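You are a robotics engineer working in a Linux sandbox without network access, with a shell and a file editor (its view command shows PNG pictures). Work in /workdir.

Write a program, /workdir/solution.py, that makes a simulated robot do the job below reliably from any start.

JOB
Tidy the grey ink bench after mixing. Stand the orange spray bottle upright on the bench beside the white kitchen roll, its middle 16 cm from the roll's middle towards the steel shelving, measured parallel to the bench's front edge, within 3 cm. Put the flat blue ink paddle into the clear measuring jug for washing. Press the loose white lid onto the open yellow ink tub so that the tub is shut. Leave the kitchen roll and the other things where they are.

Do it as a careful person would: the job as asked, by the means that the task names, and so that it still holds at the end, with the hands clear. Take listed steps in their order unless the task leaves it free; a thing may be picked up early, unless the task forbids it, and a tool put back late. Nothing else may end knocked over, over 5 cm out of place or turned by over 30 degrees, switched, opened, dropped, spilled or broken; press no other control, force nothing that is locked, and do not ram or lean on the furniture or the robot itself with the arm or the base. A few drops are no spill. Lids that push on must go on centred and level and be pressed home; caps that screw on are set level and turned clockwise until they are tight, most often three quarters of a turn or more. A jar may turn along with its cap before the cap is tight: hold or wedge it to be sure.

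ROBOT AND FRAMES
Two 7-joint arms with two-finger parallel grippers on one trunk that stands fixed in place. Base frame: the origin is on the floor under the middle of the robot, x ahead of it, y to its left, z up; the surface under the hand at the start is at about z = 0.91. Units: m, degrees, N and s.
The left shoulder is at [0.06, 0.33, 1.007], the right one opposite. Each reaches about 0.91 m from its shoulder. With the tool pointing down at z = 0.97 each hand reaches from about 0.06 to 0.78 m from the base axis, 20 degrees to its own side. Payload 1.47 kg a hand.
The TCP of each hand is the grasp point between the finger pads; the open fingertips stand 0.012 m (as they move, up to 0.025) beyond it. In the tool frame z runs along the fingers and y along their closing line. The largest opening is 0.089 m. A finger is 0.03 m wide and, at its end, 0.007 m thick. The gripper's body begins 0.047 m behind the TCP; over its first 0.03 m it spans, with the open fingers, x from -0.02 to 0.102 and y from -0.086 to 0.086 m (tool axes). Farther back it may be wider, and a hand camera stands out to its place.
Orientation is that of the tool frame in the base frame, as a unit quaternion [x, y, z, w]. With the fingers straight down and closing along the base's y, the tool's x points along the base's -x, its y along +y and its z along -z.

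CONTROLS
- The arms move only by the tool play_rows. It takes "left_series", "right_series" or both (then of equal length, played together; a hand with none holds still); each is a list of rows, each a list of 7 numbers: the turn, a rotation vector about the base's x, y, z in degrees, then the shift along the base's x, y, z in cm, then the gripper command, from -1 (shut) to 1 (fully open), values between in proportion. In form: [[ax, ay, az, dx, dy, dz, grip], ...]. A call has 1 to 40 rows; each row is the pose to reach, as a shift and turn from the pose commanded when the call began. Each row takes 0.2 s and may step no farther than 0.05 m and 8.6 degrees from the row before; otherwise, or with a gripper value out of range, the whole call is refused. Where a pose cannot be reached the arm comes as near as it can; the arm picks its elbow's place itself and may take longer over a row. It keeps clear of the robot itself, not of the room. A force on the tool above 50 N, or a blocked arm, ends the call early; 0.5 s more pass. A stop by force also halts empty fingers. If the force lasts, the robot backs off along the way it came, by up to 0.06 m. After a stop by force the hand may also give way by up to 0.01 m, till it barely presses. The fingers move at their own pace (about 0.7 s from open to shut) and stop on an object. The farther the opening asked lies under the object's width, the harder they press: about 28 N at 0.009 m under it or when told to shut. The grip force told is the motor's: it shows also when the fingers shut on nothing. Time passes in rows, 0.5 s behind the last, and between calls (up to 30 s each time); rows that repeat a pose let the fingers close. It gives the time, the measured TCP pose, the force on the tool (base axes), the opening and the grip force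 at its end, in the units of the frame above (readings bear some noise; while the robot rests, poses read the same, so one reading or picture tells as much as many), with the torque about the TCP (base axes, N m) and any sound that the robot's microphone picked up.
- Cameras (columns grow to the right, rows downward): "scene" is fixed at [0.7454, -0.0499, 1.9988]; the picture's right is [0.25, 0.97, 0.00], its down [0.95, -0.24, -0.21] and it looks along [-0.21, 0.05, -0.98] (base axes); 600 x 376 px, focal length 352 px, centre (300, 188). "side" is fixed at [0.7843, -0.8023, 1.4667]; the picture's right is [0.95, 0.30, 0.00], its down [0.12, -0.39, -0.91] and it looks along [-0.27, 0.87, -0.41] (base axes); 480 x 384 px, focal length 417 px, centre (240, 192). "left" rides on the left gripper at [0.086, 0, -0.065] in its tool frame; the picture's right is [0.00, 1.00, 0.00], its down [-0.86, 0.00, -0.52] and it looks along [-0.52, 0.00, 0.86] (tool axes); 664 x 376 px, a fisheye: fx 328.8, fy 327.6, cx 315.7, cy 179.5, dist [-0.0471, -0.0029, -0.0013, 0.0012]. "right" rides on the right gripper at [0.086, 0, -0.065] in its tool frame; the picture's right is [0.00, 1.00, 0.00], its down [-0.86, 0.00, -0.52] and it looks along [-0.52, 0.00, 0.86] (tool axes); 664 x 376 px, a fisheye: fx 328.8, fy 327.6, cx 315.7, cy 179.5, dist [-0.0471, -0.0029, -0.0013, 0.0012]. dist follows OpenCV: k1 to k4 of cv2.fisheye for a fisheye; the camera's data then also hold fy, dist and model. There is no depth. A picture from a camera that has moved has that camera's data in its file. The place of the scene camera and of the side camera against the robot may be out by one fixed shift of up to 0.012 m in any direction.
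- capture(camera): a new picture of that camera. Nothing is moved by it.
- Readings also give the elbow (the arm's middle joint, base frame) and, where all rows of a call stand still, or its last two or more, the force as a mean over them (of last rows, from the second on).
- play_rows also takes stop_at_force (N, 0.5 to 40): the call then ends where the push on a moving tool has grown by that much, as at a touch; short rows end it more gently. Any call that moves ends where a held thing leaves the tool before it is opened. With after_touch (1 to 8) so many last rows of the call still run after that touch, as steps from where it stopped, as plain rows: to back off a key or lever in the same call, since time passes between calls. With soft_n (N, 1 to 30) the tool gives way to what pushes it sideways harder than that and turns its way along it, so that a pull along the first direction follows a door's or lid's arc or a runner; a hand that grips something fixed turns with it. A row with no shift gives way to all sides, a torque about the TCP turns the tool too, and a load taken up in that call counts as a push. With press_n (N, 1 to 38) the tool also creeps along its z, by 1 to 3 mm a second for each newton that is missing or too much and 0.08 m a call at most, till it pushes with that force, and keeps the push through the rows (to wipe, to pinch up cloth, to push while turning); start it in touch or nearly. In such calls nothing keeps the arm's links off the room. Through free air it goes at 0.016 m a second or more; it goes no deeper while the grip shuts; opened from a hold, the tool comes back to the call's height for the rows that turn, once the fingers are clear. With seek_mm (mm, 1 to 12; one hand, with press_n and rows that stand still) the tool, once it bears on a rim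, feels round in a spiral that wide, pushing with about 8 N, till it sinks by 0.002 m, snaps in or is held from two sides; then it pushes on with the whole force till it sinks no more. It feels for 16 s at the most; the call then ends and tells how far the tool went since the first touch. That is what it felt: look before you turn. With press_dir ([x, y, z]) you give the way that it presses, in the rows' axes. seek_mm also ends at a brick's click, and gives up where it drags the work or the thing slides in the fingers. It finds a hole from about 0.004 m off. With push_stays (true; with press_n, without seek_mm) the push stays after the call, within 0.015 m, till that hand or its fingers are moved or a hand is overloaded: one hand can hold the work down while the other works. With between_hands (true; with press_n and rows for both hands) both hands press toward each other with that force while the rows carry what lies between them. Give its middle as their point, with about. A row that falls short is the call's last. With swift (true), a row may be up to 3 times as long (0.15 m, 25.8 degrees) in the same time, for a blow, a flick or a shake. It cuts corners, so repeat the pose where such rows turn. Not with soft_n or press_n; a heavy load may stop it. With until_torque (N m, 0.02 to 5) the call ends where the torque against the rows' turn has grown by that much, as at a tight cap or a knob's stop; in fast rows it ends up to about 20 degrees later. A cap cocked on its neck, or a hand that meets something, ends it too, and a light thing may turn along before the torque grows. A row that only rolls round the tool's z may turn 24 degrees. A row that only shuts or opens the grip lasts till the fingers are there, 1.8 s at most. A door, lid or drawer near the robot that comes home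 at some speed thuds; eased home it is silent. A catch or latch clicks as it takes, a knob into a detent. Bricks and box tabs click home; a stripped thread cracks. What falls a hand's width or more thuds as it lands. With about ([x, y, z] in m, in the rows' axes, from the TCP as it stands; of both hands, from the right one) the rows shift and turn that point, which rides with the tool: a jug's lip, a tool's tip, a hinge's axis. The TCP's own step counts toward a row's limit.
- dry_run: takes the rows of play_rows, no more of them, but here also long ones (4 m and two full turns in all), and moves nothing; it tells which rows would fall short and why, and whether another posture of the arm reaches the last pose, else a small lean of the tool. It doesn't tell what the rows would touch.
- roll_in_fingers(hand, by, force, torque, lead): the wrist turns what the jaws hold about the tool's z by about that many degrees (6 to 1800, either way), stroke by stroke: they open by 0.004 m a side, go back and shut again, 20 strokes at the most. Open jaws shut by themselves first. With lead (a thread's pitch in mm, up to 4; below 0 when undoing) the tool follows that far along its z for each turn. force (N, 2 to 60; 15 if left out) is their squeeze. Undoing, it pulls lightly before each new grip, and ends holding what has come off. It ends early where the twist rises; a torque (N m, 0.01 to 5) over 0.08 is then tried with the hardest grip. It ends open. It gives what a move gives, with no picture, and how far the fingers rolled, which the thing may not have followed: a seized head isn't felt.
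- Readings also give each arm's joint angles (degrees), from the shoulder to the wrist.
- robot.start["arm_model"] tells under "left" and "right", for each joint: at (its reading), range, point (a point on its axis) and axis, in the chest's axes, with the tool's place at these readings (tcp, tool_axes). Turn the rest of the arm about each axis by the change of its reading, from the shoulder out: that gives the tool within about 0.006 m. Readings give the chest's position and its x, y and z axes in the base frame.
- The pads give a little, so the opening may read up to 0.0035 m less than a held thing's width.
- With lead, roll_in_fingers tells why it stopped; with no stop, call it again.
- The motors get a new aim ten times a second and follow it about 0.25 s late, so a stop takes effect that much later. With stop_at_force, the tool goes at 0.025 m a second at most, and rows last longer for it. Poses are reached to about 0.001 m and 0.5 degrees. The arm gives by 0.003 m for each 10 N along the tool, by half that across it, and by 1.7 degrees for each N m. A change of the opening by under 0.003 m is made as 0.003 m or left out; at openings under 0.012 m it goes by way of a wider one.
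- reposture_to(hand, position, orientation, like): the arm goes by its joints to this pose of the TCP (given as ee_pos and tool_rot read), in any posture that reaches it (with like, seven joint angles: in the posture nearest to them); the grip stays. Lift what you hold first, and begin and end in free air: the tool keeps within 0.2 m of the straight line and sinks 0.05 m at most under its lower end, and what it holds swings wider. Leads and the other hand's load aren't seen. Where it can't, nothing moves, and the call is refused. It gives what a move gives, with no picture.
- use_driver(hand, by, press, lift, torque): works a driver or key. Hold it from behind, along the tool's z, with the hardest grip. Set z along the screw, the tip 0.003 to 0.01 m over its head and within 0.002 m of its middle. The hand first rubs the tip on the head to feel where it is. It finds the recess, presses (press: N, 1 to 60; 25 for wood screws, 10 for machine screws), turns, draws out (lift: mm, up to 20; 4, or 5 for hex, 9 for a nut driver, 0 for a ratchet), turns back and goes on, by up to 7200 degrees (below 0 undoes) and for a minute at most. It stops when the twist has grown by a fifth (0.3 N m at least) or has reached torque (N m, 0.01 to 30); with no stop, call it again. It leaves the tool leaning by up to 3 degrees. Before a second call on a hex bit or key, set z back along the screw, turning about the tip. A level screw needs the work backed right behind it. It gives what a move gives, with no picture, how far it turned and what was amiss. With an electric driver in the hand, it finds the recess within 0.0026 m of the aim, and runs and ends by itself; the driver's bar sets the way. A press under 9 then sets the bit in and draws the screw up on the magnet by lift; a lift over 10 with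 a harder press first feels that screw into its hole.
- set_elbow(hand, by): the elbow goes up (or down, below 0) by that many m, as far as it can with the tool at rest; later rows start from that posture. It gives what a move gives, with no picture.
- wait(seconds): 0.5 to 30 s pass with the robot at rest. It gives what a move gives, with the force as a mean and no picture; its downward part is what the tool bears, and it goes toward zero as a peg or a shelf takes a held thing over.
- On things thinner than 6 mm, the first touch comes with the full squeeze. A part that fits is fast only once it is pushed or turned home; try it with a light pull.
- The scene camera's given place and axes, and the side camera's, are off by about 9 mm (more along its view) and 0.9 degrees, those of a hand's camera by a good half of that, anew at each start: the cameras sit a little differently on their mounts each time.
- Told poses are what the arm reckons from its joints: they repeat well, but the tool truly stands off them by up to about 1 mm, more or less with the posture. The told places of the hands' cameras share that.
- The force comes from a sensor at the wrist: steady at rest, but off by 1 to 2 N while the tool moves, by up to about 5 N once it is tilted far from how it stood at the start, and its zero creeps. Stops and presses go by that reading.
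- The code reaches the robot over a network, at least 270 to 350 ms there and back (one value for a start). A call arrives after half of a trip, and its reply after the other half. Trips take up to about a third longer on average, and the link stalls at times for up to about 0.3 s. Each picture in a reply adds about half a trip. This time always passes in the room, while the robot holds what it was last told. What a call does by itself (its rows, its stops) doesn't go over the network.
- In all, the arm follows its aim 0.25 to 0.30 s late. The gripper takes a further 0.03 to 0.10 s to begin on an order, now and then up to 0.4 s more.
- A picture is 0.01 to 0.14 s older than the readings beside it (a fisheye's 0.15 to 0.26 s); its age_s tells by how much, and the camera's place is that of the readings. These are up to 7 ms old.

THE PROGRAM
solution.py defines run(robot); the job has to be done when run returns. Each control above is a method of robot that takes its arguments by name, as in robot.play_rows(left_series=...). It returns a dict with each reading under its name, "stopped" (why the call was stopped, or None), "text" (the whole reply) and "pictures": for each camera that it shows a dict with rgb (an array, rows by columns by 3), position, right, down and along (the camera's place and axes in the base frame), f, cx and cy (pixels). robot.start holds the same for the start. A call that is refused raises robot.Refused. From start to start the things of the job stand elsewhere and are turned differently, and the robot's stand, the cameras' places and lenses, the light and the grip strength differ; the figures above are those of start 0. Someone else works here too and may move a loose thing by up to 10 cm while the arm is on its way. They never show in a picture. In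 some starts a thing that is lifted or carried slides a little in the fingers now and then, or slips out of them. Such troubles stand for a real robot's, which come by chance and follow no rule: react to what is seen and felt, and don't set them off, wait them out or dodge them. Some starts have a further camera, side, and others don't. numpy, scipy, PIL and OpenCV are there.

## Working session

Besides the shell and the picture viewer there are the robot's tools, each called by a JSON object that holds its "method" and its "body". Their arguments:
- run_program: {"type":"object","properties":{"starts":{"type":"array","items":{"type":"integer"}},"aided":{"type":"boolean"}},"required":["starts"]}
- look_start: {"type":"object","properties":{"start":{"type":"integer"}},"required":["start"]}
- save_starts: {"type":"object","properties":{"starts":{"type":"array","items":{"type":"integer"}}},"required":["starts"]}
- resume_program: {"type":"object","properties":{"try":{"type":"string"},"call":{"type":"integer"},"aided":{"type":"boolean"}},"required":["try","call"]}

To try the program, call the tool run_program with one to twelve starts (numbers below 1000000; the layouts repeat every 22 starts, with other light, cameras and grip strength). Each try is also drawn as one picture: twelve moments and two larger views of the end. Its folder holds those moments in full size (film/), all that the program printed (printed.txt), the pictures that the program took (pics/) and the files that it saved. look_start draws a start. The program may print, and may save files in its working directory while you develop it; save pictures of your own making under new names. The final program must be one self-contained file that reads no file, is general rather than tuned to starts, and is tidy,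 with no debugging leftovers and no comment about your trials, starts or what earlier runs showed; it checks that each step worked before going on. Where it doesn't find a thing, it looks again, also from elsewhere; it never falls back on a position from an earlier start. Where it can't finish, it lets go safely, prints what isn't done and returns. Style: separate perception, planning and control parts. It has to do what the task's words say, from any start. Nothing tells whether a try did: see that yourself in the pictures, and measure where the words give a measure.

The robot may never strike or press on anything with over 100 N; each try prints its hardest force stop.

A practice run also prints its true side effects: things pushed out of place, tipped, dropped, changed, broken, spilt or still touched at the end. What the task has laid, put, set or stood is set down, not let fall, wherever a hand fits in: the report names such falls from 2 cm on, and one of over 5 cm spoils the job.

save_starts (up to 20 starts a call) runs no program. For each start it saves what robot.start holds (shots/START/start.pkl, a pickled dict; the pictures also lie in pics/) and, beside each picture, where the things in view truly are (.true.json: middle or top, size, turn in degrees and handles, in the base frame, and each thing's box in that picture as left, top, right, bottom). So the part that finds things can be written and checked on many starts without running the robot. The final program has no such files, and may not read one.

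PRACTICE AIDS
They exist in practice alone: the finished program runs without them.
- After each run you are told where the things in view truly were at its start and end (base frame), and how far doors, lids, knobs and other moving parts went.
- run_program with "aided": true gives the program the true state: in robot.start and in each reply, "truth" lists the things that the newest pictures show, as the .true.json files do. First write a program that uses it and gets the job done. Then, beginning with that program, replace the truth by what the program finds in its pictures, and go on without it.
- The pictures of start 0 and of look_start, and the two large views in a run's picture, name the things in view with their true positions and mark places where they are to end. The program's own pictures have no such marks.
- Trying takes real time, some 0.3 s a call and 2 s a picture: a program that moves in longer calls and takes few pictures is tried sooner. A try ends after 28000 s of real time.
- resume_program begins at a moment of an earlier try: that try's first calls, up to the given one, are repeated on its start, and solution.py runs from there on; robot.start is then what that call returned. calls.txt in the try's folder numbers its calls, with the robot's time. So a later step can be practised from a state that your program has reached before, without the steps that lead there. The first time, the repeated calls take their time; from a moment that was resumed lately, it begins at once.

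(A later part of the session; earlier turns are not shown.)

```bash
cd /workdir; cat src/p2b_places.py src/p2c_lid.py src/p3a_state.py
```

```text
# ----- Picking and placing the bottle and the paddle -----

BACK_OFF, LIFT = 0.07, 0.07
APPROACH_OPENING = {"bottle": OPEN, "paddle": 0.052}
BOTTLE_BALANCE = 0.085    # held this far from its foot, the lying bottle stays level
BOTTLE_FROM_ROLL = np.array([0.0, -0.16, 0.0])


class Options(NamedTuple):
    """Alternative poses, each with a cost and the height from which it is approached."""
    poses: np.ndarray
    costs: np.ndarray
    rises: np.ndarray

    def take(self, index):
        return Options(*(part[index] for part in self))

    def best(self, count, extra=0.0):
        """The cheapest few that stay possible with these extra costs, which are added."""
        costs = self.costs + extra
        order = np.argsort(costs)[:count]
        return self._replace(costs=costs).take(order[costs[order] < BLOCKED])


def options(poses, costs=0.0, rise=LIFT):
    poses = np.reshape(poses, (-1, 4, 4))
    return Options(poses, np.zeros(len(poses)) + costs, np.full(len(poses), rise))


def grasp_axes(across, tilt, face, roll):
    """Tool axes that close across a thing and lean towards its x by a tilt."""
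    along = face * np.cross(X, across) * np.cos(tilt) + X * np.sin(tilt)
    return axes_from(along, np.cross(roll * across, along))


def grasps_of(name):
    """Tool poses in a thing's frame at which the fingers can take it."""
    grasps, costs, ways = [], [], list(itertools.product((-1, 1), (-1, 1)))
    for tilt, (face, roll) in itertools.product(np.arange(-35, 56, 5) * DEG, ways):
        if name == "bottle":
            for across, depth in ((Y, 0.003), (Y, 0.0), (Y, -0.005), (Z, -0.012)):
                middle = BOTTLE_BALANCE * X + face * np.cross(X, across) * depth
                grasps.append(pose(middle, grasp_axes(across, tilt, face, roll)))
                costs.append(0.5 * tilt ** 2 + across[1] * (0.5 - 50 * depth + 3 * (depth < 0)))
        else:
            for x in (-0.098, -0.082, -0.02):
                tip = x * X - face * (0.015 * abs(np.sin(tilt)) - 0.0043) * Z
                grasps.append(backed(pose(tip, grasp_axes(Y, tilt, face, roll)),
                                     fingertip_reach(HANDLE_WIDTH)))
                costs.append(1.2 * tilt ** 2 - 3 * x)
    body = hand_balls(APPROACH_OPENING[name])[FINGER_BALLS:]
    grasps = options(grasps, costs)
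    room = (SHAPES[name].distance(transform(grasps.poses, body[:, :3])) - body[:, 3]).min(1)
    return grasps.best(len(room), np.exp(-np.maximum(room, 0) / 0.004) + BLOCKED * (room < 0.002))


def held_width(name, grasp):
    """The opening that a grasp on a thing should give."""
    if name == "paddle":
        return HANDLE_WIDTH
    return np.hypot(BOTTLE_WIDTH * grasp[1, 1], BOTTLE_DEPTH * grasp[2, 1])


def room_for(name, poses, scene, skip=()):
    balls = LOAD_BALLS[name]
    return (scene.distance(transform(poses, balls[:, :3]), (name, *skip)) - balls[:, 3]).min(-1)


def crowding(room, scale):
    return 3 * np.exp(-np.maximum(room, 0) / scale) + BLOCKED * (room < 0.002)


def bottle_goal(scene):
    return place_of(scene.things["roll"]) + BOTTLE_FROM_ROLL


def goals_of(name, scene):
    """The poses in which a thing counts as put away."""
    headings = about(Z, np.arange(0, 360, 15) * DEG)
    if name == "bottle":
        offsets = np.repeat(np.vstack([0 * X, 0.011 * circle(4)]), len(headings), 0)
        upright = np.tile(headings, (5, 1, 1)) @ axes_of(RESTS[name][-1])
        poses = pose(bottle_goal(scene) + offsets, upright) @ pose(-SHAPES[name].middle[1] / 2 * Y)
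        room = room_for(name, poses, scene)
        return options(poses, 150 * norm(offsets) + crowding(room, 0.006), rise=0.05).best(120)
    lean = pose(axes=about(Y, 63 * DEG)) @ FACES
    tips = pose(place_of(scene.things["jug"]), headings) @ pose((0.026, 0, JUG_FLOOR + 0.001))
    poses = (tips[:, None] @ lean @ pose(-PADDLE_HALF * X)).reshape(-1, 4, 4)
    costs = crowding(room_for(name, poses, scene, skip=("jug",)), 0.01)
    if "tub" in scene.things:
        handle_ends = place_of(poses @ pose(-PADDLE_HALF * X))
        apart = norm((handle_ends - place_of(scene.things["tub"]))[:, :2])
        costs += 25 * np.maximum(0.24 - apart, 0)
    return options(poses, costs, rise=JUG_HEIGHT + 0.02).best(48)


def spots_for(name, scene, random, count=420):
    """Free places where a thing can be laid down in between."""
    tried = 12 * count
    places = on_bench(random.uniform(scene.front, 0.72, tried), random.uniform(-0.3, 0.44, tried),
                      random.uniform(-np.pi, np.pi, tried))
    poses = places @ pose(-SHAPES[name].middle[0] * X) @ LYING[name][random.integers(2, size=tried)]
    inset = scene.inset(transform(poses, LOAD_BALLS[name][:, :3])).min(1) - 0.03
    room = np.minimum(room_for(name, poses, scene), inset)
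    detour = norm(place_of(places - scene.things[name]))
    spots = options(poses, crowding(room, 0.015) + 2 * detour)
    return spots.take(np.flatnonzero(room > 0.015)[:count])


class Transfer(NamedTuple):
    """With which hand and grasp a thing is taken, the path to it and where it may go."""
    cost: float
    hand: str
    grasp: np.ndarray
    path: np.ndarray
    destinations: tuple


class Transfers:
    """Chooses hand, grasp and destination for a thing. Where no grasp serves both for
    picking it up and for its goal, it goes by way of a spot where it is taken anew."""

    RELAY_COST = 7.0

    def __init__(self, planner):
        self.planner, self.scene = planner, planner.scene

    def legs(self, name, tools, rises):
        """The straight ways out of grasping poses: back along the fingers, and up."""
        skip = (name,)
        return [Leg(np.concatenate([tools[:, None], line(tools, ends, 3)], 1),
                    APPROACH_OPENING[name], skip, low=True)
                for ends in (backed(tools, BACK_OFF), shifted(tools, rises[:, None] * Z))]

    def visits(self, hand, name, grasps, places):
        """Costs (grasps, places) of the hand holding the thing at each of the places."""
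        tools = (places.poses[None] @ grasps.poses[:, None]).reshape(-1, 4, 4)
        rises = np.tile(places.rises, len(grasps.poses))
        costs = np.full(len(tools), BLOCKED)
        likely = np.flatnonzero(self.planner.plausible(hand, tools, APPROACH_OPENING[name], (name,)))
        if len(likely):
            joints = self.planner.postures(hand, tools[likely])
            costs[likely] = sum(self.planner.rate(hand, joints, leg._replace(alone=True))[1]
                                for leg in self.legs(name, tools[likely], rises[likely])) / 2
            costs[costs >= BLOCKED / 2] = BLOCKED
        return costs.reshape(len(grasps.poses), len(places.poses))

    def destinations(self, name):
        """Goals and spots in between, each with the cost of what is then still to do."""
        goals, grasps = goals_of(name, self.scene), grasps_of(name)
        spots = spots_for(name, self.scene, self.planner.random)
        onward = np.full(len(spots.poses), BLOCKED)
        for hand in HANDS:
            arriving = (self.visits(hand, name, grasps, goals) + goals.costs).min(1, initial=BLOCKED)
            last = grasps.best(24, arriving)
            leaving = self.visits(hand, name, last, spots) + last.costs[:, None]
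            onward = np.minimum(onward, leaving.min(0, initial=BLOCKED))
        return goals, spots.best(150, onward + self.RELAY_COST)

    def picks(self, name, destinations):
        """Promising hands and grasps on the thing where it is now, with the grasps' costs."""
        here, grasps, choices = options(self.scene.things[name]), grasps_of(name), []
        places = Options(*map(np.concatenate, zip(*destinations)))
        for hand in HANDS:
            costs = grasps.costs + self.visits(hand, name, grasps, here)[:, 0]
            for i in np.argsort(costs)[:min(40, np.sum(costs < BLOCKED))]:
                onward = self.visits(hand, name, grasps.take([i]), places) + places.costs
                choices.append((costs[i] + onward.min(initial=BLOCKED), hand, i))
        return [(hand, grasps.poses[i], grasps.costs[i])
                for cost, hand, i in sorted(choices)[:24] if cost < BLOCKED]

    def plan(self, name):
        """The best transfer among those that were thought through to their end."""
        destinations, transfers = self.destinations(name), []
        for hand, grasp, cost in self.picks(name, destinations):
            if len(transfers) < 6:
                with suppress(Setback):
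                    way, lifted = self.way_to_pick(hand, name, grasp)
                    onward, _ = self.way_to_place(hand, name, grasp, destinations, lifted)
                    cost += way.cost + onward.cost
                    transfers.append(Transfer(cost, hand, grasp, way.path, destinations))
        if not transfers:
            raise Setback(f"neither hand can take the {name}")
        return min(transfers, key=lambda transfer: transfer.cost)

    def way_to_pick(self, hand, name, grasp):
        """The route to just before a grasp, and the arm's stance once the thing is lifted."""
        back, up = self.legs(name, (self.scene.things[name] @ grasp)[None], np.array([LIFT]))
        stance = self.planner.stance(hand)._replace(opening=APPROACH_OPENING[name])
        way = self.planner.route(hand, back.paths[:, -1], stance=stance,
                                 then=(back._replace(paths=back.paths[:, ::-1]), up))
        return way, Stance(up.paths[0, -1], way.joints, held_width(name, grasp))

    def way_to_place(self, hand, name, grasp, destinations, stance=None):
        """The route with the thing to above a place, and that place. The destinations
        are groups of places, the better kinds first."""
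        balls = LOAD_BALLS[name]
        load = np.c_[seen_from(grasp, balls[:, :3]), balls[:, 3]]
        ways = []
        for places in destinations:
            places = places.best(10, self.visits(hand, name, options(grasp), places)[0])
            if len(places.poses) and not any(way.cost < 3 * places.costs[0] for way, _ in ways):
                back, up = self.legs(name, places.poses @ grasp, places.rises)
                with suppress(Setback):
                    way = self.planner.route(hand, up.paths[:, -1], (name,), load, tries=300,
                                             then=(up._replace(paths=up.paths[:, ::-1]), back),
                                             costs=2 * places.costs, stance=stance)
                    ways.append((way, places.poses[way.index]))
        if not ways:
            raise Setback(f"there is nowhere to put the {name} as it is held")
        return min(ways, key=lambda choice: choice[0].cost)


# ----- The lid is wider than a gripper opens, so both hands clamp it between them -----

CLAMP_OPENING = 0.045     # half open, the two fingers of a hand cradle the lid's edge
CLAMP_RADIUS = 0.0748     # from the lid's middle to a TCP when its fingers touch
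WIDE = 0.086              # the same where the hands come and go
CLAMP_HEIGHT = fingertip_reach(CLAMP_OPENING) + 0.0012
CARRY_HEIGHT = TUB_HEIGHT + 0.018
SLIDE_COST = 4.0


def clamp_pose(hand, lids, radius=CLAMP_RADIUS):
    """A hand's pose at the edge of lids whose x axes point to the left hand."""
    outward = SIDE[hand] * X
    return lids @ pose(radius * outward + CLAMP_HEIGHT * Z, axes_from(-Z, outward))


def finger_poses(places):
    """Tool poses that point straight down with shut fingertips on a place, variously turned."""
    return pose(places + fingertip_reach(0) * Z,
                about(Z, np.arange(0, 360, 30) * DEG) @ axes_from(-Z, X))


class Clamp(NamedTuple):
    """Where the lid is taken up and where the tub stands, both turned as the hands are."""
    lid: np.ndarray
    tub: np.ndarray


class Lidding:
    """Plans how the lid gets onto the tub, if need be after being slid to a freer place."""

    def __init__(self, planner):
        self.planner, self.scene = planner, planner.scene

    def legs(self, hand, clamp):
        """One hand's way down to the lid, up, across to the tub, and down and away."""
        beside, leaving = (clamp_pose(hand, end, WIDE) for end in clamp)
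        aloft = [at_height(end, CARRY_HEIGHT) for end in clamp]
        below = ("tub",) if raised(clamp.lid) else ()
        stages = [
            (line(shifted(beside, 0.09 * Z), beside, 3), below),
            (clamp_pose(hand, line(clamp.lid, aloft[0], 3)), below),
            (clamp_pose(hand, line(*aloft, 6)), ("tub",)),
            (line(shifted(leaving, 0.09 * Z), shifted(leaving, 0.19 * Z), 4), ("tub",))]
        return [Leg(paths, CLAMP_OPENING, ("lid", *skip), low=True, alone=True)
                for paths, skip in stages]

    def costs(self, clamps, starts=None):
        """Costs of alternative clamps, for the arms in these postures or in their usual ones."""
        total, bodies = 0, []
        for hand in HANDS:
            legs = self.legs(hand, clamps)
            joints = starts[hand] if starts else self.planner.postures(hand, legs[0].paths[:, 0])
            whole = legs[0]._replace(paths=np.concatenate([leg.paths for leg in legs], 1))
            bodies.append(self.planner.body(
                hand, self.planner.arms[hand].follow(joints, whole.paths)[0], whole))
            for leg in legs:
                joints, cost = self.planner.rate(hand, joints, leg)
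                total = total + cost / 4
        (left, sizes), (right, _) = bodies
        links = slice(-len(LINK_BALLS), None)
        apart = np.minimum(*((norm(arm[:, :, links, None] - other[:, :, None]) - sizes[links, None]
                              - sizes).min((1, 2, 3)) for arm, other in ((left, right), (right, left))))
        carried = line(*(at_height(end, CARRY_HEIGHT) for end in clamps), 8)
        total += crowding(apart, 0.012) + crowding(room_for("lid", carried, self.scene, ("tub",)).min(1), 0.005)
        return np.where(total < BLOCKED / 4, total, BLOCKED)

    def free_headings(self, places, height=0.0):
        """For places on the bench, all ways of turning the clamp that leave the hands free."""
        poses = pose(places[:, None], about(Z, np.arange(-15, 196, 15) * DEG))
        flat = shifted(poses.reshape(-1, 4, 4), height * Z)
        free = [self.planner.plausible(hand, clamp_pose(hand, flat, WIDE), CLAMP_OPENING, ("lid",))
                for hand in HANDS]
        return poses.reshape(-1, 4, 4)[free[0] & free[1]]

    def slides(self):
        """Places to which the lid can be slid in a straight line."""
        here = place_of(self.scene.things["lid"])
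        places = here + np.vstack([circle(12) * length for length in (0.03, 0.06, 0.1, 0.14)])
        room = room_for("lid", line(pose(here), pose(places), 8), self.scene).min(1)
        least = min(0.01, room_for("lid", pose(here), self.scene))
        return places[(room >= least) & (self.scene.inset(places) > LID_RADIUS + 0.02)]

    def best_clamp(self, lids, starts=None):
        """The cost of the best clamp that begins at one of these poses, and that clamp."""
        tubs = self.free_headings(place_of(self.scene.things["tub"])[None], TUB_HEIGHT)
        first, last = np.nonzero(lids[:, :3, 0] @ tubs[:, :3, 0].T > np.cos(80 * DEG))
        tried = self.planner.random.permutation(len(first))[:400]
        if not len(tried):
            return BLOCKED, None
        clamps = Clamp(lids[first[tried]], tubs[last[tried]])
        turned = 1 - (clamps.lid[:, :3, 0] * clamps.tub[:, :3, 0]).sum(1)
        slid = norm(place_of(clamps.lid - self.scene.things["lid"]))
        costs = self.costs(clamps, starts) + 12 * slid + 2 * turned
        return costs.min(), Clamp(*(end[costs.argmin()] for end in clamps))

    def clamp(self):
        """The best clamp; its lid may lie elsewhere than the lid does now."""
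        lid = self.scene.things["lid"]
        cost, clamp = self.best_clamp(self.free_headings(place_of(lid)[None]))
        if cost > 1.75 * SLIDE_COST and not raised(lid):
            other_cost, other = self.best_clamp(self.free_headings(self.slides()))
            if other_cost + SLIDE_COST < cost:
                return other
        if cost >= BLOCKED:
            raise Setback("the hands cannot get round the lid")
        return clamp

    def onward(self):
        """The clamp that brings the lid from the hands to the tub, if there is one."""
        starts = {hand: self.planner.state.joints(hand) for hand in HANDS}
        cost, clamp = self.best_clamp(self.scene.things["lid"][None], starts)
        return clamp if cost < BLOCKED else None

    def way_to_clamp(self, hand, clamp):
        legs = self.legs(hand, clamp)
        above = shifted(clamp_pose(hand, clamp.lid, WIDE), 0.09 * Z)
        return self.planner.route(hand, above, then=legs, tries=320).path

    def best_finger(self, start, end):
        """The hand, and its tool poses, for pushing down on the lid from start to end."""
        choices = []
        for hand in HANDS:
            tools = finger_poses(start)
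            joints = self.planner.postures(hand, tools)
            leg = self.finger_leg(tools, end - start)._replace(alone=True)
            choices.append((hand, options(tools).best(4, self.planner.rate(hand, joints, leg)[1])))
        hand, tools = min(choices, key=lambda choice: choice[1].costs.min(initial=BLOCKED))
        if not len(tools.poses):
            raise Setback("no hand can push down on the lid")
        return hand, tools.poses

    def finger_leg(self, tools, slide):
        ends = shifted(tools, slide)
        stages = (shifted(tools, 0.05 * Z), tools, ends, shifted(ends, 0.05 * Z))
        paths = np.concatenate([line(*stage, 3) for stage in zip(stages, stages[1:])], 1)
        return Leg(paths, 0.0, ("lid", "tub") if raised(tools) else ("lid",), low=True)

    def way_to_finger(self, hand, tools, slide):
        return self.planner.route(hand, shifted(tools, 0.05 * Z), then=[self.finger_leg(tools, slide)]).path


# =============================================================================
# Control: the robot's readings and its motions
# =============================================================================

GIVE = 0.0004        # how far the hands close in on the lid for each newton that is missing
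SQUEEZE = 12.0       # the force with which both hands clamp the lid


class Driver:
    """Plays tool paths on the robot and keeps its latest readings."""

    def __init__(self, robot):
        self.robot, self.reply = robot, robot.start
        self.arms = {hand: Arm(hand, robot.start) for hand in HANDS}
        self.asked = {hand: OPEN for hand in HANDS}
        self.zeros = {hand: np.zeros(3) for hand in HANDS}
        self.span = WIDE    # how far from the middle of a clamped lid the hands are told to be
        self.snaps = 0      # how often a snap has been heard

    def pose(self, hand):
        axes = Rotation.from_quat(self.reply[f"{hand}_tool_rot"]).as_matrix()
        return pose(self.reply[f"{hand}_ee_pos"], axes)

    def joints(self, hand):
        return np.array(self.reply[f"{hand}_joint angles"]) * DEG

    def opening(self, hand):
        return self.reply[f"{hand}_gripper_width"]

    def force(self, hand):
        """The force on a tool, beyond what it read when last tared."""
        return self.reply.get(f"{hand}_mean force", self.reply[f"{hand}_force"]) - self.zeros[hand]

    def balls(self, hand):
        centres, radii = self.arms[hand].balls(self.joints(hand)[None], self.opening(hand))
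        return centres[0], radii

    def picture(self, camera):
        return self.robot.capture(camera=camera)["pictures"][camera]

    def tare(self):
        self.reply = self.robot.wait(seconds=0.5)
        self.zeros = {hand: self.zeros[hand] + self.force(hand) for hand in HANDS}

    def rows(self, hand, start, path):
        turns = rotation_vector(axes_of(path) @ axes_of(start).T) / DEG
        shifts = (place_of(path) - place_of(start)) * 100
        grips = np.full(len(path), 2 * self.asked[hand] / OPEN - 1)
        return np.c_[turns, shifts, grips].tolist()

    @staticmethod
    def subdivided(paths, pace):
        """The hands' paths with poses put in between, so that no row is too long."""
        counts = 1
        for path in paths.values():
            moves = inverse(path[:-1]) @ path[1:]
            size = np.maximum(norm(place_of(moves)) / 0.04,
                              norm(rotation_vector(axes_of(moves))) / (7.5 * DEG))
            counts = np.maximum(counts, np.ceil(size / pace).astype(int))
        return {hand: np.concatenate([path[:1], *map(line, path[:-1], path[1:], counts)])
                for hand, path in paths.items()}

    def play(self, paths, pace=1.0, starts=None, **options):
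        """Move the hands along their paths; tells whether they got to the end. The
        starts are the poses last commanded, where a load keeps the tools from them."""
        starts = starts or {hand: self.pose(hand) for hand in paths}
        paths = self.subdivided({hand: np.concatenate([starts[hand][None], path.reshape(-1, 4, 4)])
                                 for hand, path in paths.items()}, pace)
        steps = np.arange(1, len(next(iter(paths.values()))))
        for part in np.array_split(steps, -(-len(steps) // 40)):
            series = {f"{hand}_series": self.rows(hand, path[part[0] - 1], path[part])
                      for hand, path in paths.items()}
            self.reply = self.robot.play_rows(**series, **options)
            self.snaps += "snap" in str(self.reply.get("heard"))
            if self.reply["stopped"] or any("out of reach" in key for key in self.reply):
                return False
        return True

    def move(self, paths, pace=1.0, **options):
        if not self.play(paths, pace, **options):
            raise Setback(f"a move was cut short: {self.reply['stopped'] or 'out of reach'}")

    def grip(self, hand, opening):
        if opening != self.asked[hand]:
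            self.asked[hand] = opening
            self.play({hand: self.pose(hand)})

    def touch(self, hand, expected, force=3.0, beyond=0.015):
        """Lower the tool until it meets something at about the expected pose; tells
        whether it did."""
        start = self.pose(hand)
        near = shifted(expected, min(0.006, start[2, 3] - expected[2, 3]) * Z)
        if self.play({hand: near}, 0.12, stop_at_force=2 * force):
            self.play({hand: shifted(expected, -beyond * Z)}, 0.03, stop_at_force=force)
        return "force" in (self.reply["stopped"] or "")

    def press(self, hand, force, slide=0 * Z):
        """Push along the fingers, moving on sideways if asked."""
        steps = 6 + int(norm(slide) / 0.004)
        start = self.pose(hand)
        self.play({hand: line(start, shifted(start, slide), steps)}, press_n=force)

    def squeeze(self):
        """The force with which the hands press on what is between them."""
        outward = unit(place_of(self.pose("left") - self.pose("right")))
        return outward @ (self.force("left") - self.force("right")) / 2

    def clamped(self):
        """The pose of a lid between the hands, and how far the hands are from its middle."""
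        left, right = (place_of(self.pose(hand)) for hand in HANDS)
        return (pose((left + right) / 2 - CLAMP_HEIGHT * Z, axes_from(Z, left - right)),
                norm(left - right) / 2)

    def carry(self, lids, pace=0.5, span=None):
        """Move both hands as if they had a lid between them that follows a path. They end
        at that span, or else at the one that should bring the squeeze to its measure."""
        lid, radius = self.clamped()
        yielded = (radius - self.span) * lid[:3, 0]
        starts = {hand: shifted(self.pose(hand), -SIDE[hand] * yielded) for hand in HANDS}
        self.span = span or self.span - np.clip(GIVE * (SQUEEZE - self.squeeze()), -0.0025, 0.0025)
        self.move({hand: clamp_pose(hand, lids, self.span) for hand in HANDS}, pace, starts=starts)
```

```bash
cd /workdir; cat src/p4_job.py
```

```text
# =============================================================================
# The job: the three steps, each checked and if need be tried again
# =============================================================================

THINGS = ("bottle", "paddle", "brush", "tub", "roll", "lid", "jug")
STATIONS = (
    (("left", ready_pose("left")), ("right", ready_pose("right"))),
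    (("left", reaching((0.58, 0.36, 1.31), 35 * DEG, 15 * DEG)),
     ("right", reaching((0.58, -0.10, 1.31), 48 * DEG, 20 * DEG))),
    (("right", reaching((0.58, -0.32, 1.31), 35 * DEG, -10 * DEG)),
     ("left", reaching((0.58, 0.10, 1.31), 48 * DEG, -20 * DEG))),
    (("left", reaching((0.36, 0.40, 1.31), 30 * DEG, -10 * DEG)),
     ("right", reaching((0.36, 0.0, 1.26), 25 * DEG, 45 * DEG))))
NEEDED_FOR = {"bottle": "roll", "paddle": "jug", "lid": "tub"}
GUARD = 8.0  # a push of so many newtons ends a move close to things


class Worker:
    """Moves the arms about and keeps the scene true; the steps build on this."""

    def __init__(self, robot):
        self.driver, self.scene = Driver(robot), Scene()
        self.eyes, self.planner = Eyes(self.driver, self.scene), Planner(self.driver, self.scene)
        self.things = self.scene.things
        self.busy, self.carried = (), None    # hands that must stay put, and what they hold

    def go(self, hand, tool, **options):
        self.driver.move({hand: self.planner.route(hand, tool, **options).path})

    def free_hands(self):
        return [hand for hand in HANDS if hand not in self.busy]

    def resting(self):
        return [name for name in THINGS if name in self.things and name != self.carried]

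    def stand_aside(self):
        """Take the free hands out of the way, the higher one first."""
        for hand in sorted(self.free_hands(), key=lambda hand: -self.driver.pose(hand)[2, 3]):
            if norm(place_of(self.driver.pose(hand) - aside_pose(hand))) > 0.01:
                self.go(hand, aside_pose(hand), homing=1.0)

    def tour(self):
        """Views of the whole bench from many sides."""
        views = []
        for station in STATIONS:
            for hand, tool in station:
                if hand not in self.busy:
                    with suppress(Setback):
                        self.go(hand, tool)
            views += self.eyes.look(*self.free_hands())
        with suppress(Setback):
            self.stand_aside()
        return views + self.eyes.look(*self.eyes.fixed)

    def survey(self):
        first = [self.eyes.view(*item) for item in self.driver.robot.start["pictures"].items()]
        views = self.tour()
        self.eyes.learn_room(first + views)
        self.eyes.find(views, THINGS)

    def require(self, *names):
        """Make sure that these things are in the scene, looking for them if they are not."""
        for name in names:
            if name not in self.things:
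                self.stand_aside()
                self.eyes.find(self.eyes.look(), [name])
                if name in self.things:
                    self.relocate(name)
        if not all(name in self.things for name in names):
            views = self.tour()
            _, unsure = self.eyes.review(views, self.resting())
            self.eyes.find(views, [name for name in THINGS if name in unsure or name not in self.things])
        for name in names:
            if name not in self.things:
                raise Setback(f"the {name} is nowhere to be seen")

    def close_views(self, target, distance=0.3, slants=(0.3, 0.6)):
        """Views of a place from nearby, taken with whichever free hand gets there best."""
        views = []
        for slant in slants:
            routes = {}
            for hand in self.free_hands():
                with suppress(Setback):
                    routes[hand] = self.planner.viewpoint(hand, target, distance, slant)
            if routes:
                hand = min(routes, key=lambda hand: routes[hand].cost)
                self.driver.move({hand: routes[hand].path})
                views += self.eyes.look(hand)
        return views

    def relocate(self, name):
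        """Look closely at a thing that is in doubt; it is struck out if it isn't there."""
        self.stand_aside()
        views = self.eyes.look(*self.eyes.fixed)
        self.eyes.review(views, [name])
        views += self.close_views(SHAPES[name].middle_at(self.things[name]))
        if self.eyes.review(views, [name])[1]:
            self.eyes.find(views, [name])
        else:
            self.eyes.measure(views, name)
        self.stand_aside()

    def confirm(self, *needed):
        """Check with all cameras that things are where they were thought to be and that
        the needed ones show. Gives the views, unless something has been moved."""
        views, before = self.eyes.look(), dict(self.things)
        moved, unsure = self.eyes.review(views, self.resting())
        for name in moved + [name for name in unsure if name in needed]:
            self.relocate(name)
        for name, was in before.items():
            if name not in self.things or has_moved(name, was, self.things[name]):
                raise Setback(f"the {name} is not where it was")
        return views


class Hold(NamedTuple):
    """What a hand holds and how, and from where it was taken."""
    name: str
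    hand: str
    grasp: np.ndarray
    origin: np.ndarray


class Carrier:
    """Takes the bottle or the paddle one stage nearer to where it belongs."""

    def __init__(self, worker):
        self.worker, self.driver, self.eyes = worker, worker.driver, worker.eyes
        self.things, self.transfers = worker.things, Transfers(worker.planner)
        self.hold = None

    def advance(self, name):
        try:
            self.worker.require(name, NEEDED_FOR[name])
            destinations = self.transfers.destinations(name) if self.hold else self.pick(name)
            self.place(destinations, NEEDED_FOR[name])
        finally:
            self.follow_load()

    def pick(self, name):
        """Take a thing up; gives the destinations with which that was planned."""
        self.worker.stand_aside()
        _, hand, grasp, path, destinations = self.transfers.plan(name)
        self.driver.grip(hand, APPROACH_OPENING[name])
        self.driver.move({hand: path})
        self.worker.busy = (hand,)
        try:
            self.reach(hand, name, grasp)
        except Setback:
            self.withdraw(hand, name)
            raise
        self.hold = Hold(name, hand, inverse(self.things[name]) @ self.driver.pose(hand),
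                         self.things[name])
        self.worker.carried = name
        self.driver.play({hand: shifted(self.driver.pose(hand), LIFT * Z)}, 0.25)
        return destinations

    def reach(self, hand, name, grasp):
        """Close in on a thing, correcting by what the hand's camera shows, and grip it."""
        self.eyes.measure(self.worker.confirm(name), name)
        for distance in (BACK_OFF / 2, 0.0):
            self.driver.move({hand: backed(self.things[name] @ grasp, distance)}, 0.15,
                             stop_at_force=GUARD)
            if self.eyes.measure(self.eyes.look(hand), name) is False:
                raise Setback(f"the {name} is no longer before the fingers")
        self.driver.grip(hand, 0.0)
        if abs(self.driver.opening(hand) - held_width(name, grasp)) > 0.008:
            raise Setback(f"the fingers did not close on the {name} as they should")

    def withdraw(self, hand, name):
        self.driver.grip(hand, APPROACH_OPENING[name])
        self.hold, self.worker.busy, self.worker.carried = None, (), None
        self.driver.play({hand: backed(self.driver.pose(hand), BACK_OFF)}, 0.15, stop_at_force=GUARD)

    def follow_load(self):
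        """Move what is held along in the scene, or strike it out if it has slipped away."""
        if self.hold:
            name, hand, grasp, _ = self.hold
            tool = self.driver.pose(hand)
            self.things[name] = tool @ inverse(grasp)
            if self.driver.opening(hand) < 0.006:
                del self.things[name]
                self.hold, self.worker.busy, self.worker.carried = None, (), None
                inward = unit(self.driver.arms[hand].shoulder - place_of(tool))
                self.driver.play({hand: shifted(tool, 0.07 * Z + 0.02 * inward)}, 0.25,
                                 stop_at_force=GUARD)
                raise Setback(f"the {name} has slipped out of the fingers")

    def regard(self, views=None):
        """Update how the thing sits in the fingers; gives the thing's pose."""
        self.follow_load()
        name, hand, grasp, _ = self.hold
        views = views or self.eyes.look(hand, *self.eyes.fixed)
        self.hold = self.hold._replace(grasp=self.eyes.grasp_seen(views, hand, name, grasp))
        self.follow_load()
        return self.things[name]

    def place(self, destinations, *needed):
        self.regard()
        name, hand, planned, _ = self.hold
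        way, goal = self.transfers.way_to_place(hand, name, planned, destinations)
        self.driver.move({hand: way.path}, 0.6)
        self.follow_load()
        self.regard(self.worker.confirm(*needed))
        if displacement(name, inverse(planned), inverse(self.hold.grasp)) > 0.02:
            raise Setback(f"the {name} has shifted in the fingers")
        self.lower(goal)
        self.withdraw(hand, name)

    def lower(self, goal):
        """Set the thing down from above, and take it up again unless it rests as planned."""
        name, hand, grasp, _ = self.hold
        tool = goal @ grasp
        above = shifted(tool, (self.driver.pose(hand) - tool)[2, 3] * Z)
        self.driver.move({hand: above}, 0.3)
        if name == "bottle":
            rests = self.driver.touch(hand, tool) and displacement(name, goal, self.regard()) < 0.012
        else:
            self.driver.touch(hand, tool, beyond=0.004)
            self.follow_load()
            rests = displacement(name, goal, self.things[name]) < 0.015
        if not rests:
            self.driver.move({hand: above}, 0.25)
            raise Setback(f"the {name} did not come to rest as planned")

    def let_go(self):
        """Put what is still held back where it came from, or else down where it is."""
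        if self.hold:
            with suppress(Setback):
                self.place([options(self.hold.origin)])
        if self.hold:
            name, hand, _, _ = self.hold
            self.driver.touch(hand, at_height(self.driver.pose(hand), 0.02))
            self.follow_load()
            self.withdraw(hand, name)


class Closer:
    """Brings the lid onto the tub and presses it home."""

    def __init__(self, worker):
        self.worker, self.driver, self.eyes = worker, worker.driver, worker.eyes
        self.things, self.lidding = worker.things, Lidding(worker.planner)
        self.pressed = self.home = False

    def advance(self, _):
        self.worker.require("lid", "tub")
        self.worker.stand_aside()
        if self.centred() and not self.pressed:
            self.press()
            return
        clamp = self.lidding.clamp()
        slide = place_of(clamp.lid - self.things["lid"])
        if norm(slide) > 0.001:
            self.slide(slide)
        else:
            self.bring(clamp)

    def centred(self):
        lid, tub = self.things["lid"], self.things["tub"]
        return raised(lid) and norm(place_of(lid - tub)[:2]) < 0.005

    def push_down(self, forces, slide=0 * Z):
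        """Push on the lid's middle with shut fingers, with one force after the other
        until it snaps; gives the height down to which the fingertips came."""
        top = place_of(self.things["lid"]) + LID_HEIGHT * Z
        hand, tools = self.lidding.best_finger(top, top + slide)
        self.driver.grip(hand, 0.0)
        self.driver.move({hand: self.lidding.way_to_finger(hand, tools, slide)})
        self.worker.busy, snaps = (hand,), self.driver.snaps
        try:
            self.worker.confirm("lid")
            if not self.driver.touch(hand, shifted(self.driver.pose(hand), -0.05 * Z)):
                raise Setback("the fingers did not meet the lid")
            for force in forces:
                if self.driver.snaps == snaps:
                    self.driver.press(hand, force, slide)
            return self.driver.pose(hand)[2, 3] - fingertip_reach(0) - BENCH
        finally:
            self.worker.busy = ()
            self.driver.move({hand: shifted(self.driver.pose(hand), 0.06 * Z)}, 0.4)

    def slide(self, slide):
        self.push_down([6.0], slide)
        self.things["lid"] = shifted(self.things["lid"], slide)

    def press(self):
        snaps = self.driver.snaps
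        height = self.push_down([24.0, 34.0])
        self.pressed = True
        self.home = self.driver.snaps > snaps or height < LID_SEAT + LID_HEIGHT - 0.0005
        if not self.home:
            raise Setback("the lid did not snap home")
        self.things["lid"] = at_height(self.things["lid"], LID_SEAT)

    def spread(self, lid, rise=0.0, pace=0.15, **options):
        """Bring both hands to just outside the edge of a lid."""
        self.driver.span = WIDE
        self.driver.move({hand: clamp_pose(hand, shifted(lid, rise * Z), WIDE) for hand in HANDS},
                         pace, **options)

    def bring(self, clamp):
        for hand in HANDS:
            self.driver.grip(hand, CLAMP_OPENING)
            self.driver.move({hand: self.lidding.way_to_clamp(hand, clamp)})
        self.worker.busy, self.driver.span = HANDS, WIDE
        self.pressed = self.home = False
        try:
            self.take(clamp)
            self.deliver(clamp)
        finally:
            self.let_go()

    def take(self, clamp):
        self.eyes.measure(self.worker.confirm("lid"), "lid")
        lid = pose(place_of(self.things["lid"]), axes_of(clamp.lid))
        self.spread(lid, 0.09)
        self.spread(lid, stop_at_force=GUARD)
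        if not self.eyes.measure(self.eyes.look(*HANDS), "lid"):
            raise Setback("the lid is no longer between the hands")
        self.driver.tare()
        self.driver.carry(lid, 0.06, CLAMP_RADIUS)
        for _ in range(6):
            self.driver.carry(lid)
            if self.driver.squeeze() > 0.75 * SQUEEZE:
                self.worker.carried = "lid"
                return
        raise Setback("the hands did not close on the lid")

    def carry(self, lids, pace=0.5):
        self.driver.carry(lids, pace)
        self.things["lid"] = self.driver.clamped()[0]
        if self.driver.squeeze() < 0.2 * SQUEEZE:
            del self.things["lid"]
            raise Setback("the lid has slipped out of the hands")

    def carry_to(self, place):
        """Take the lid at carrying height to above a place."""
        aloft, over = (at_height(end, CARRY_HEIGHT) for end in (self.driver.clamped()[0], place))
        self.carry(aloft, 0.3)
        self.carry(line(aloft, over, 8), 0.4)
        self.carry(over)

    def deliver(self, clamp):
        """Lay the lid on the tub, following that if it is moved; else take the lid back."""
        origin = self.driver.clamped()[0]
        for _ in range(3):
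            self.carry_to(pose(place_of(self.things["tub"]), axes_of(clamp.tub)))
            views, lid = self.eyes.look(), self.things.pop("lid")
            for view in views:
                view.hide(SHAPES["lid"], lid)
            in_place = self.eyes.measure(views, "tub")
            lost = not in_place and self.eyes.review(views, ["tub"])[1]
            self.things["lid"] = lid
            if in_place:
                over = pose(place_of(self.things["tub"]), axes_of(clamp.tub))
                self.carry(at_height(over, TUB_HEIGHT + 0.004), 0.1)
                self.carry(at_height(over, TUB_HEIGHT + 0.004))
                self.driver.carry(at_height(over, LID_SEAT + 0.002), 0.04)
                self.things["lid"] = at_height(over, LID_SEAT + 0.003)
                return
            clamp = not lost and self.lidding.onward()
            if not clamp:
                break
        self.carry_to(origin)
        self.carry(origin, 0.2)
        del self.things["tub"]
        raise Setback("the tub is not where it was")

    def let_go(self):
        """Open the clamp and draw the hands up out of it."""
        if self.worker.busy:
            self.worker.busy, self.worker.carried = (), None
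            lid = self.driver.clamped()[0]
            self.driver.carry(lid, 0.1, WIDE)
            self.spread(lid, 0.08, 0.4)


class Job:
    """Goes through the steps in their order and tells what is left undone."""

    ROUNDS, PASSES = 8, 3

    def __init__(self, robot):
        self.worker, self.refused = Worker(robot), robot.Refused
        self.things = self.worker.things
        self.carrier, self.closer = Carrier(self.worker), Closer(self.worker)
        self.steps = {
            "bottle": (self.carrier, self.bottle_stands, "stand the bottle beside the roll"),
            "paddle": (self.carrier, self.paddle_is_in, "put the paddle into the jug"),
            "lid": (self.closer, self.tub_is_shut, "press the lid onto the tub")}

    def bottle_stands(self):
        bottle = self.things["bottle"]
        return (bottle[2, 0] > np.cos(10 * DEG)
                and norm(place_of(bottle) - bottle_goal(self.worker.scene)) < 0.022)

    def paddle_is_in(self):
        ends = transform(self.things["paddle"], PADDLE_HALF * np.array([X, -X]))
        ends = seen_from(self.things["jug"], ends)
        low, high = ends[np.argsort(ends[:, 2])]
        return norm(low[:2]) < JUG_RADIUS and low[2] < 0.04 and high[2] > JUG_HEIGHT

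    def tub_is_shut(self):
        return self.closer.home and self.worker.scene.covered()

    def is_done(self, name):
        return {name, NEEDED_FOR[name]} <= set(self.worker.resting()) and self.steps[name][1]()

    def attempt(self, action, *arguments):
        try:
            action(*arguments)
        except (Setback, self.refused) as setback:
            print(f"Setback: {setback}.")

    def look_over(self, name):
        if name in self.things:
            self.worker.relocate(name)
        self.worker.require(name, NEEDED_FOR[name])

    def work_on(self, name):
        doer = self.steps[name][0]
        for _ in range(self.ROUNDS):
            if self.is_done(name):
                return
            self.attempt(doer.advance, name)
            if not self.worker.busy:
                self.attempt(self.look_over, name)
        self.attempt(doer.let_go)

    def run(self):
        self.worker.survey()
        for _ in range(self.PASSES):
            for name in self.steps:
                self.work_on(name)
            self.attempt(self.worker.stand_aside)
            self.attempt(self.worker.confirm, *NEEDED_FOR, *NEEDED_FOR.values())
            undone = [words for name, (_, _, words) in self.steps.items() if not self.is_done(name)]
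            if not undone:
                break
        print("Not done: " + "; ".join(undone) if undone else "The bench is tidy.")


def run(robot):
    Job(robot).run()
```

```bash
cd /workdir; cat dev/tail.py dev/runlib.py dev/lg.sh dev/build.sh dev/ed.py; ls runs | tail -30
```

```text
# ---- dev only ----
import time, pickle, traceback
np.set_printoptions(precision=4, suppress=True, linewidth=200)
_N={'small spray bottle':'bottle','blue ink paddle':'paddle','measuring jug':'jug','yellow ink tub':'tub','yellow ink tub lid':'lid','kitchen roll':'roll','scrubbing brush':'brush'}
_T={}; _L=open('log.txt','w'); _V=[]; _S={'n':0,'d':None,'depth':0}
def _log(*a):
    print('%3d %6.1f'%(_S['n'],_S['d'].reply['time_s'] if _S['d'] else 0),' '*_S['depth'],*a,file=_L,flush=True)
class _Spy:
    def __init__(s,r): s._r=r; s.start=r.start; s.Refused=r.Refused; s._note(r.start)
    def _note(s,rep):
        for t in rep.get('truth',[]) or []:
            if t['name'] in _N:
                n=_N[t['name']]; c=np.array(t['centre'])
                if n=='jug': a=t['yaw']*DEG; c=c-0.015*np.array([np.cos(a),np.sin(a),0])
                _T[n]=(c,t['yaw'],t['tilt'],_S['n'])
    def __getattr__(s,k):
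        f=getattr(s._r,k)
        def g(**kw):
            rep=f(**kw); _S['n']+=1; s._note(rep)
            ex={q:str(v)[:150] for q,v in rep.items() if q=='heard' or 'reach' in q or (q=='stopped' and v)}
            if ex: _log('   !',k,ex)
            return rep
        return g
def _err(n,W):
    if n not in _T: return ''
    c=transform(W,SHAPES[n].middle[None])[0]
    if n=='jug': c=place_of(W)+0.072*Z
    return 'err%s(age%d)'%(np.round((c-_T[n][0])*1e3,1).tolist(),_S['n']-_T[n][3])
def _pd(p): return '(%.3f %.3f %.3f) yaw%.0f el%.0f'%(*place_of(p),np.arctan2(p[1,0],p[0,0])/DEG,np.arcsin(np.clip(p[2,0],-1,1))/DEG)
def _gd(g): return '(%.3f %.3f %.3f) tilt%.1f cam%+d'%(*place_of(g),np.arcsin(g[0,2])/DEG,np.sign(g[0,0]))
def _wrap(cls,name,after=None,before=None):
    f=getattr(cls,name)
    def g(self,*a,**k):
        if before: _log(name,before(self,*a)); _S['depth']+=1
        t=time.process_time()
        try: r=f(self,*a,**k)
        except Setback as e:
            if before or after: _log(name,'SETBACK',e)
            raise
        finally:
            if before: _S['depth']-=1
        if after:
            o=after(self,r,*a)
            if o: _log(name,'->',o,'[%.1fs]'%(time.process_time()-t))
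        return r
    setattr(cls,name,g)
_view=Eyes.view
def _v(self,camera,picture):
    v=_view(self,camera,picture); v.n=_S['n']
    _V.append(dict(n=_S['n'],camera=camera,picture={k:x for k,x in picture.items() if k!='rgb'},reply={k:x for k,x in self.driver.reply.items() if k not in('pictures','truth','arm_model','text')},truth=dict(_T),things=dict(self.scene.things)))
    return v
Eyes.view=_v
_q=lambda d,h:np.round(d.joints(h)/DEG).astype(int).tolist()
_cert=[]
for _f in('fit_rings','fit_outline'):
    def _mk(f):
        def g(*a,**k):
            r=f(*a,**k); _cert.append(None if r[1] is None else round(float(r[1]),2)); return r
        return g
    globals()[_f]=_mk(globals()[_f])
_chk=Eyes.check; _C={}
def _c(self,views,name,known):
    r=_chk(self,views,name,known); _C[name[:3]]=None if r[1] is None else round(float(r[1]),2); return r
Eyes.check=_c
def _rev(s,r,v,n):
    o='%s %s'%(r,dict(_C)); _C.clear(); return o.replace("'",'')
_wrap(Eyes,'find',lambda s,r,v,names:' '.join('%s %s'%(n,_err(n,s.scene.things[n]) if n in s.scene.things else 'MISSING') for n in names))
_wrap(Eyes,'review',_rev)
_wrap(Eyes,'measure',lambda s,r,v,n:'%s %s %s %s %s'%(n,r,_cert[-1],_pd(s.scene.things[n]),_err(n,s.scene.things[n])))
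_wrap(Eyes,'grasp_seen',lambda s,r,v,h,n,g:'%s %s was %s cert %s %s w%.4f'%(n,_gd(r),_gd(g),_cert[-1],_err(n,s.driver.pose(h)@inverse(r)),s.driver.opening(h))+' true tilt %s'%(_T.get(n,[0]*3)[2],))
_wrap(Transfers,'plan',lambda s,r,n:'%s c%.1f %s'%(r.hand,r.cost,_gd(r.grasp)))
_wrap(Lidding,'clamp',lambda s,r:_pd(r.lid)+' '+_pd(r.tub))
_wrap(Driver,'grip',lambda s,r,h,o:'%s %.4f'%(h,s.opening(h)) if o==0 else None)
_wrap(Driver,'touch',lambda s,r,h,e,*a:'%s dz %.1f F%s %s'%(r,(s.pose(h)-e)[2,3]*1e3,s.force(h),_q(s,h)))
_wrap(Driver,'press',lambda s,r,h,*a:'%s %s F%s'%(r,place_of(s.pose(h)),s.force(h)))
_wrap(Driver,'carry',lambda s,r,*a:'%s r%.4f sq%.1f dz%.1f Fz %.1f %.1f'%(_pd(s.clamped()[0]),s.clamped()[1],s.squeeze(),(s.pose('left')-s.pose('right'))[2,3]*1e3,s.force('left')[2],s.force('right')[2]))
_wrap(Worker,'relocate',before=lambda s,n:n)
_wrap(Worker,'tour',before=lambda s:'')
_wrap(Carrier,'pick',before=lambda s,n:n)
_wrap(Carrier,'place',before=lambda s,*a:'')
_wrap(Carrier,'lower',before=lambda s,g:_pd(g))
for _m in('slide','press','bring','deliver'): _wrap(Closer,_m,before=lambda s,*a:'')
_mv=Driver.move
def _m2(self,paths,*a,**k):
    pred={h:self.arms[h].follow(self.joints(h),p.reshape(1,-1,4,4))[0][0,-1] for h,p in paths.items() if p.ndim==3 and len(p)>10}
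    try: _mv(self,paths,*a,**k)
    finally:
        for h,q in pred.items():
            dq=np.abs(q-self.joints(h)).max()/DEG
            if dq>8: _log('   joints off by %.0f'%dq,h,_q(self,h),np.round(q/DEG).astype(int).tolist())
Driver.move=_m2
def run(robot):
    job=Job(_Spy(robot)); _S['d']=job.worker.driver
    try: job.run()
    except Exception: traceback.print_exc(); _log(traceback.format_exc())
    finally:
        sc=job.worker.scene
        pickle.dump(dict(views=_V,mounts=job.worker.eyes.mounts,room=(sc.front,sc.wall,sc.end),start={k:v for k,v in robot.start.items() if k!='pictures'}),open('dev.pkl','wb'))
        _log('END',{n:_pd(p) for n,p in sc.things.items() if n in('bottle','paddle','lid','roll')},'cpu %.0f'%time.process_time())
from data import *
class Run:
    def __init__(s,name):
        s.f='/workdir/runs/'+name; s.D=pickle.load(open(s.f+'/dev.pkl','rb')); s.V=s.D['views']
        files=[p for p in sorted(glob.glob(s.f+'/pics/*.png'),key=lambda p:int(os.path.basename(p).split('_')[0])) if not os.path.basename(p).startswith('000')]
        k=0
        for v in s.V:
            if v['n']==0: v['file']=s.f+'/pics/000_%s.png'%v['camera']
            else: v['file']=files[k]; k+=1; assert v['camera'] in v['file']
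        r=R(); r.start=dict(s.D['start'],pictures={v['camera']:None for v in s.V}); s.d=Driver(r); s.sc=Scene(); s.sc.front,s.sc.wall,s.sc.end=s.D['room']
    def at(s,*ns): return [v for v in s.V if v['n'] in ns]
    def view(s,v):
        s.d.reply=v['reply']; p=dict(v['picture'],rgb=cv2.imread(v['file'])[...,::-1])
        w=View(v['camera'],p,allballs(s.d),s.D['mounts'].get(v['camera'],np.eye(4)),v['things'].get('jug')); w.rec=v; w.n=v['n']; return w
    def views(s,*ns): return [s.view(v) for v in s.at(*ns)]
    def load(s,n):
        v=[v for v in s.V if v['n']<=n][-1]; s.d.reply=v['reply']; s.sc.things=dict(v['things'])
        s.pl=Planner(s.d,s.sc); s.eyes=Eyes(s.d,s.sc); s.eyes.mounts=s.D['mounts']; return v
def draw(v,name,W,col=(0,255,0),im=None):
    im=v.rgb.copy() if im is None else im
    if name in RINGS: pts=np.vstack([circle(60)*r+h*Z for r,h in RINGS[name]])
    else: pts=rim_points(v,SHAPES[name],W)
    if len(pts):
        for p in v.project(transform(W,pts)): cv2.circle(im,(int(round(p[0])),int(round(p[1]))),1,col,-1)
    return im
if __name__=='__main__':
    ims=[]
    for a in sys.argv[2:]:
        r,ns=a.split(':'); r=Run(r)
        for v in r.at(*map(int,ns.split(','))):
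            im=cv2.imread(v['file'])[...,::-1].copy(); cv2.putText(im,'%d %s'%(v['n'],v['camera']),(5,15),0,0.5,(255,255,0),1); ims.append(im)
    sheet(ims,int(sys.argv[1]))
#!/bin/sh
# compact log: lg.sh run [from to]
awk -v a=${2:-0} -v b=${3:-9999} '$1>=a && $1<=b' /workdir/runs/$1/log.txt | grep -v -e 'review -> (\[\], \[\])' -e 'changed by as much' -e ' relocate [a-z]*$' -e ' place $' | sed -E 's/^ *([0-9]+) +[0-9.]+ /\1/; s/\(age[0-9]*\)//g; s/\[[0-9.]+s\]//; s/ -> / /; s/; the commanded pose.*//; s/0\.([0-9]{3})/.\1/g; s/true tilt/tt/; s/grasp_seen/seen/; s/measure/m/; s/, /,/g' | cut -c1-${W:-170}
#!/bin/sh
cd /workdir; cat src/p*.py > solution.py; [ "$1" = final ] || cat dev/tail.py >> solution.py; python -m py_compile solution.py && wc -l solution.py
import glob
def sub(old, new, count=1):
    hits=[p for p in sorted(glob.glob('/workdir/src/p*.py')) if old in open(p).read()]
    assert len(hits)==1, (hits, old)
    s=open(hits[0]).read()
    assert count!=1 or s.count(old)==1, ('many', old)
    open(hits[0],'w').write(s.replace(old,new))
def span(first, upto, new):
    hits=[p for p in sorted(glob.glob('/workdir/src/p*.py')) if first in open(p).read()]
    assert len(hits)==1, (hits, first)
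    s=open(hits[0]).read(); assert s.count(first)==1
    i=s.index(first); j=len(s) if upto is None else s.index(upto,i+1)
    open(hits[0],'w').write(s[:i]+new+s[j:])
010_start7
010_start8
010_start9
011_start110
011_start111
011_start112
011_start113
011_start114
011_start115
011_start116
011_start117
011_start118
011_start119
011_start120
012_start0
012_start1
013_start12
013_start2
014_start0
014_start1
014_start2
014_start3
015_start10
015_start11
015_start4
015_start5
015_start6
015_start7
015_start8
015_start9
```

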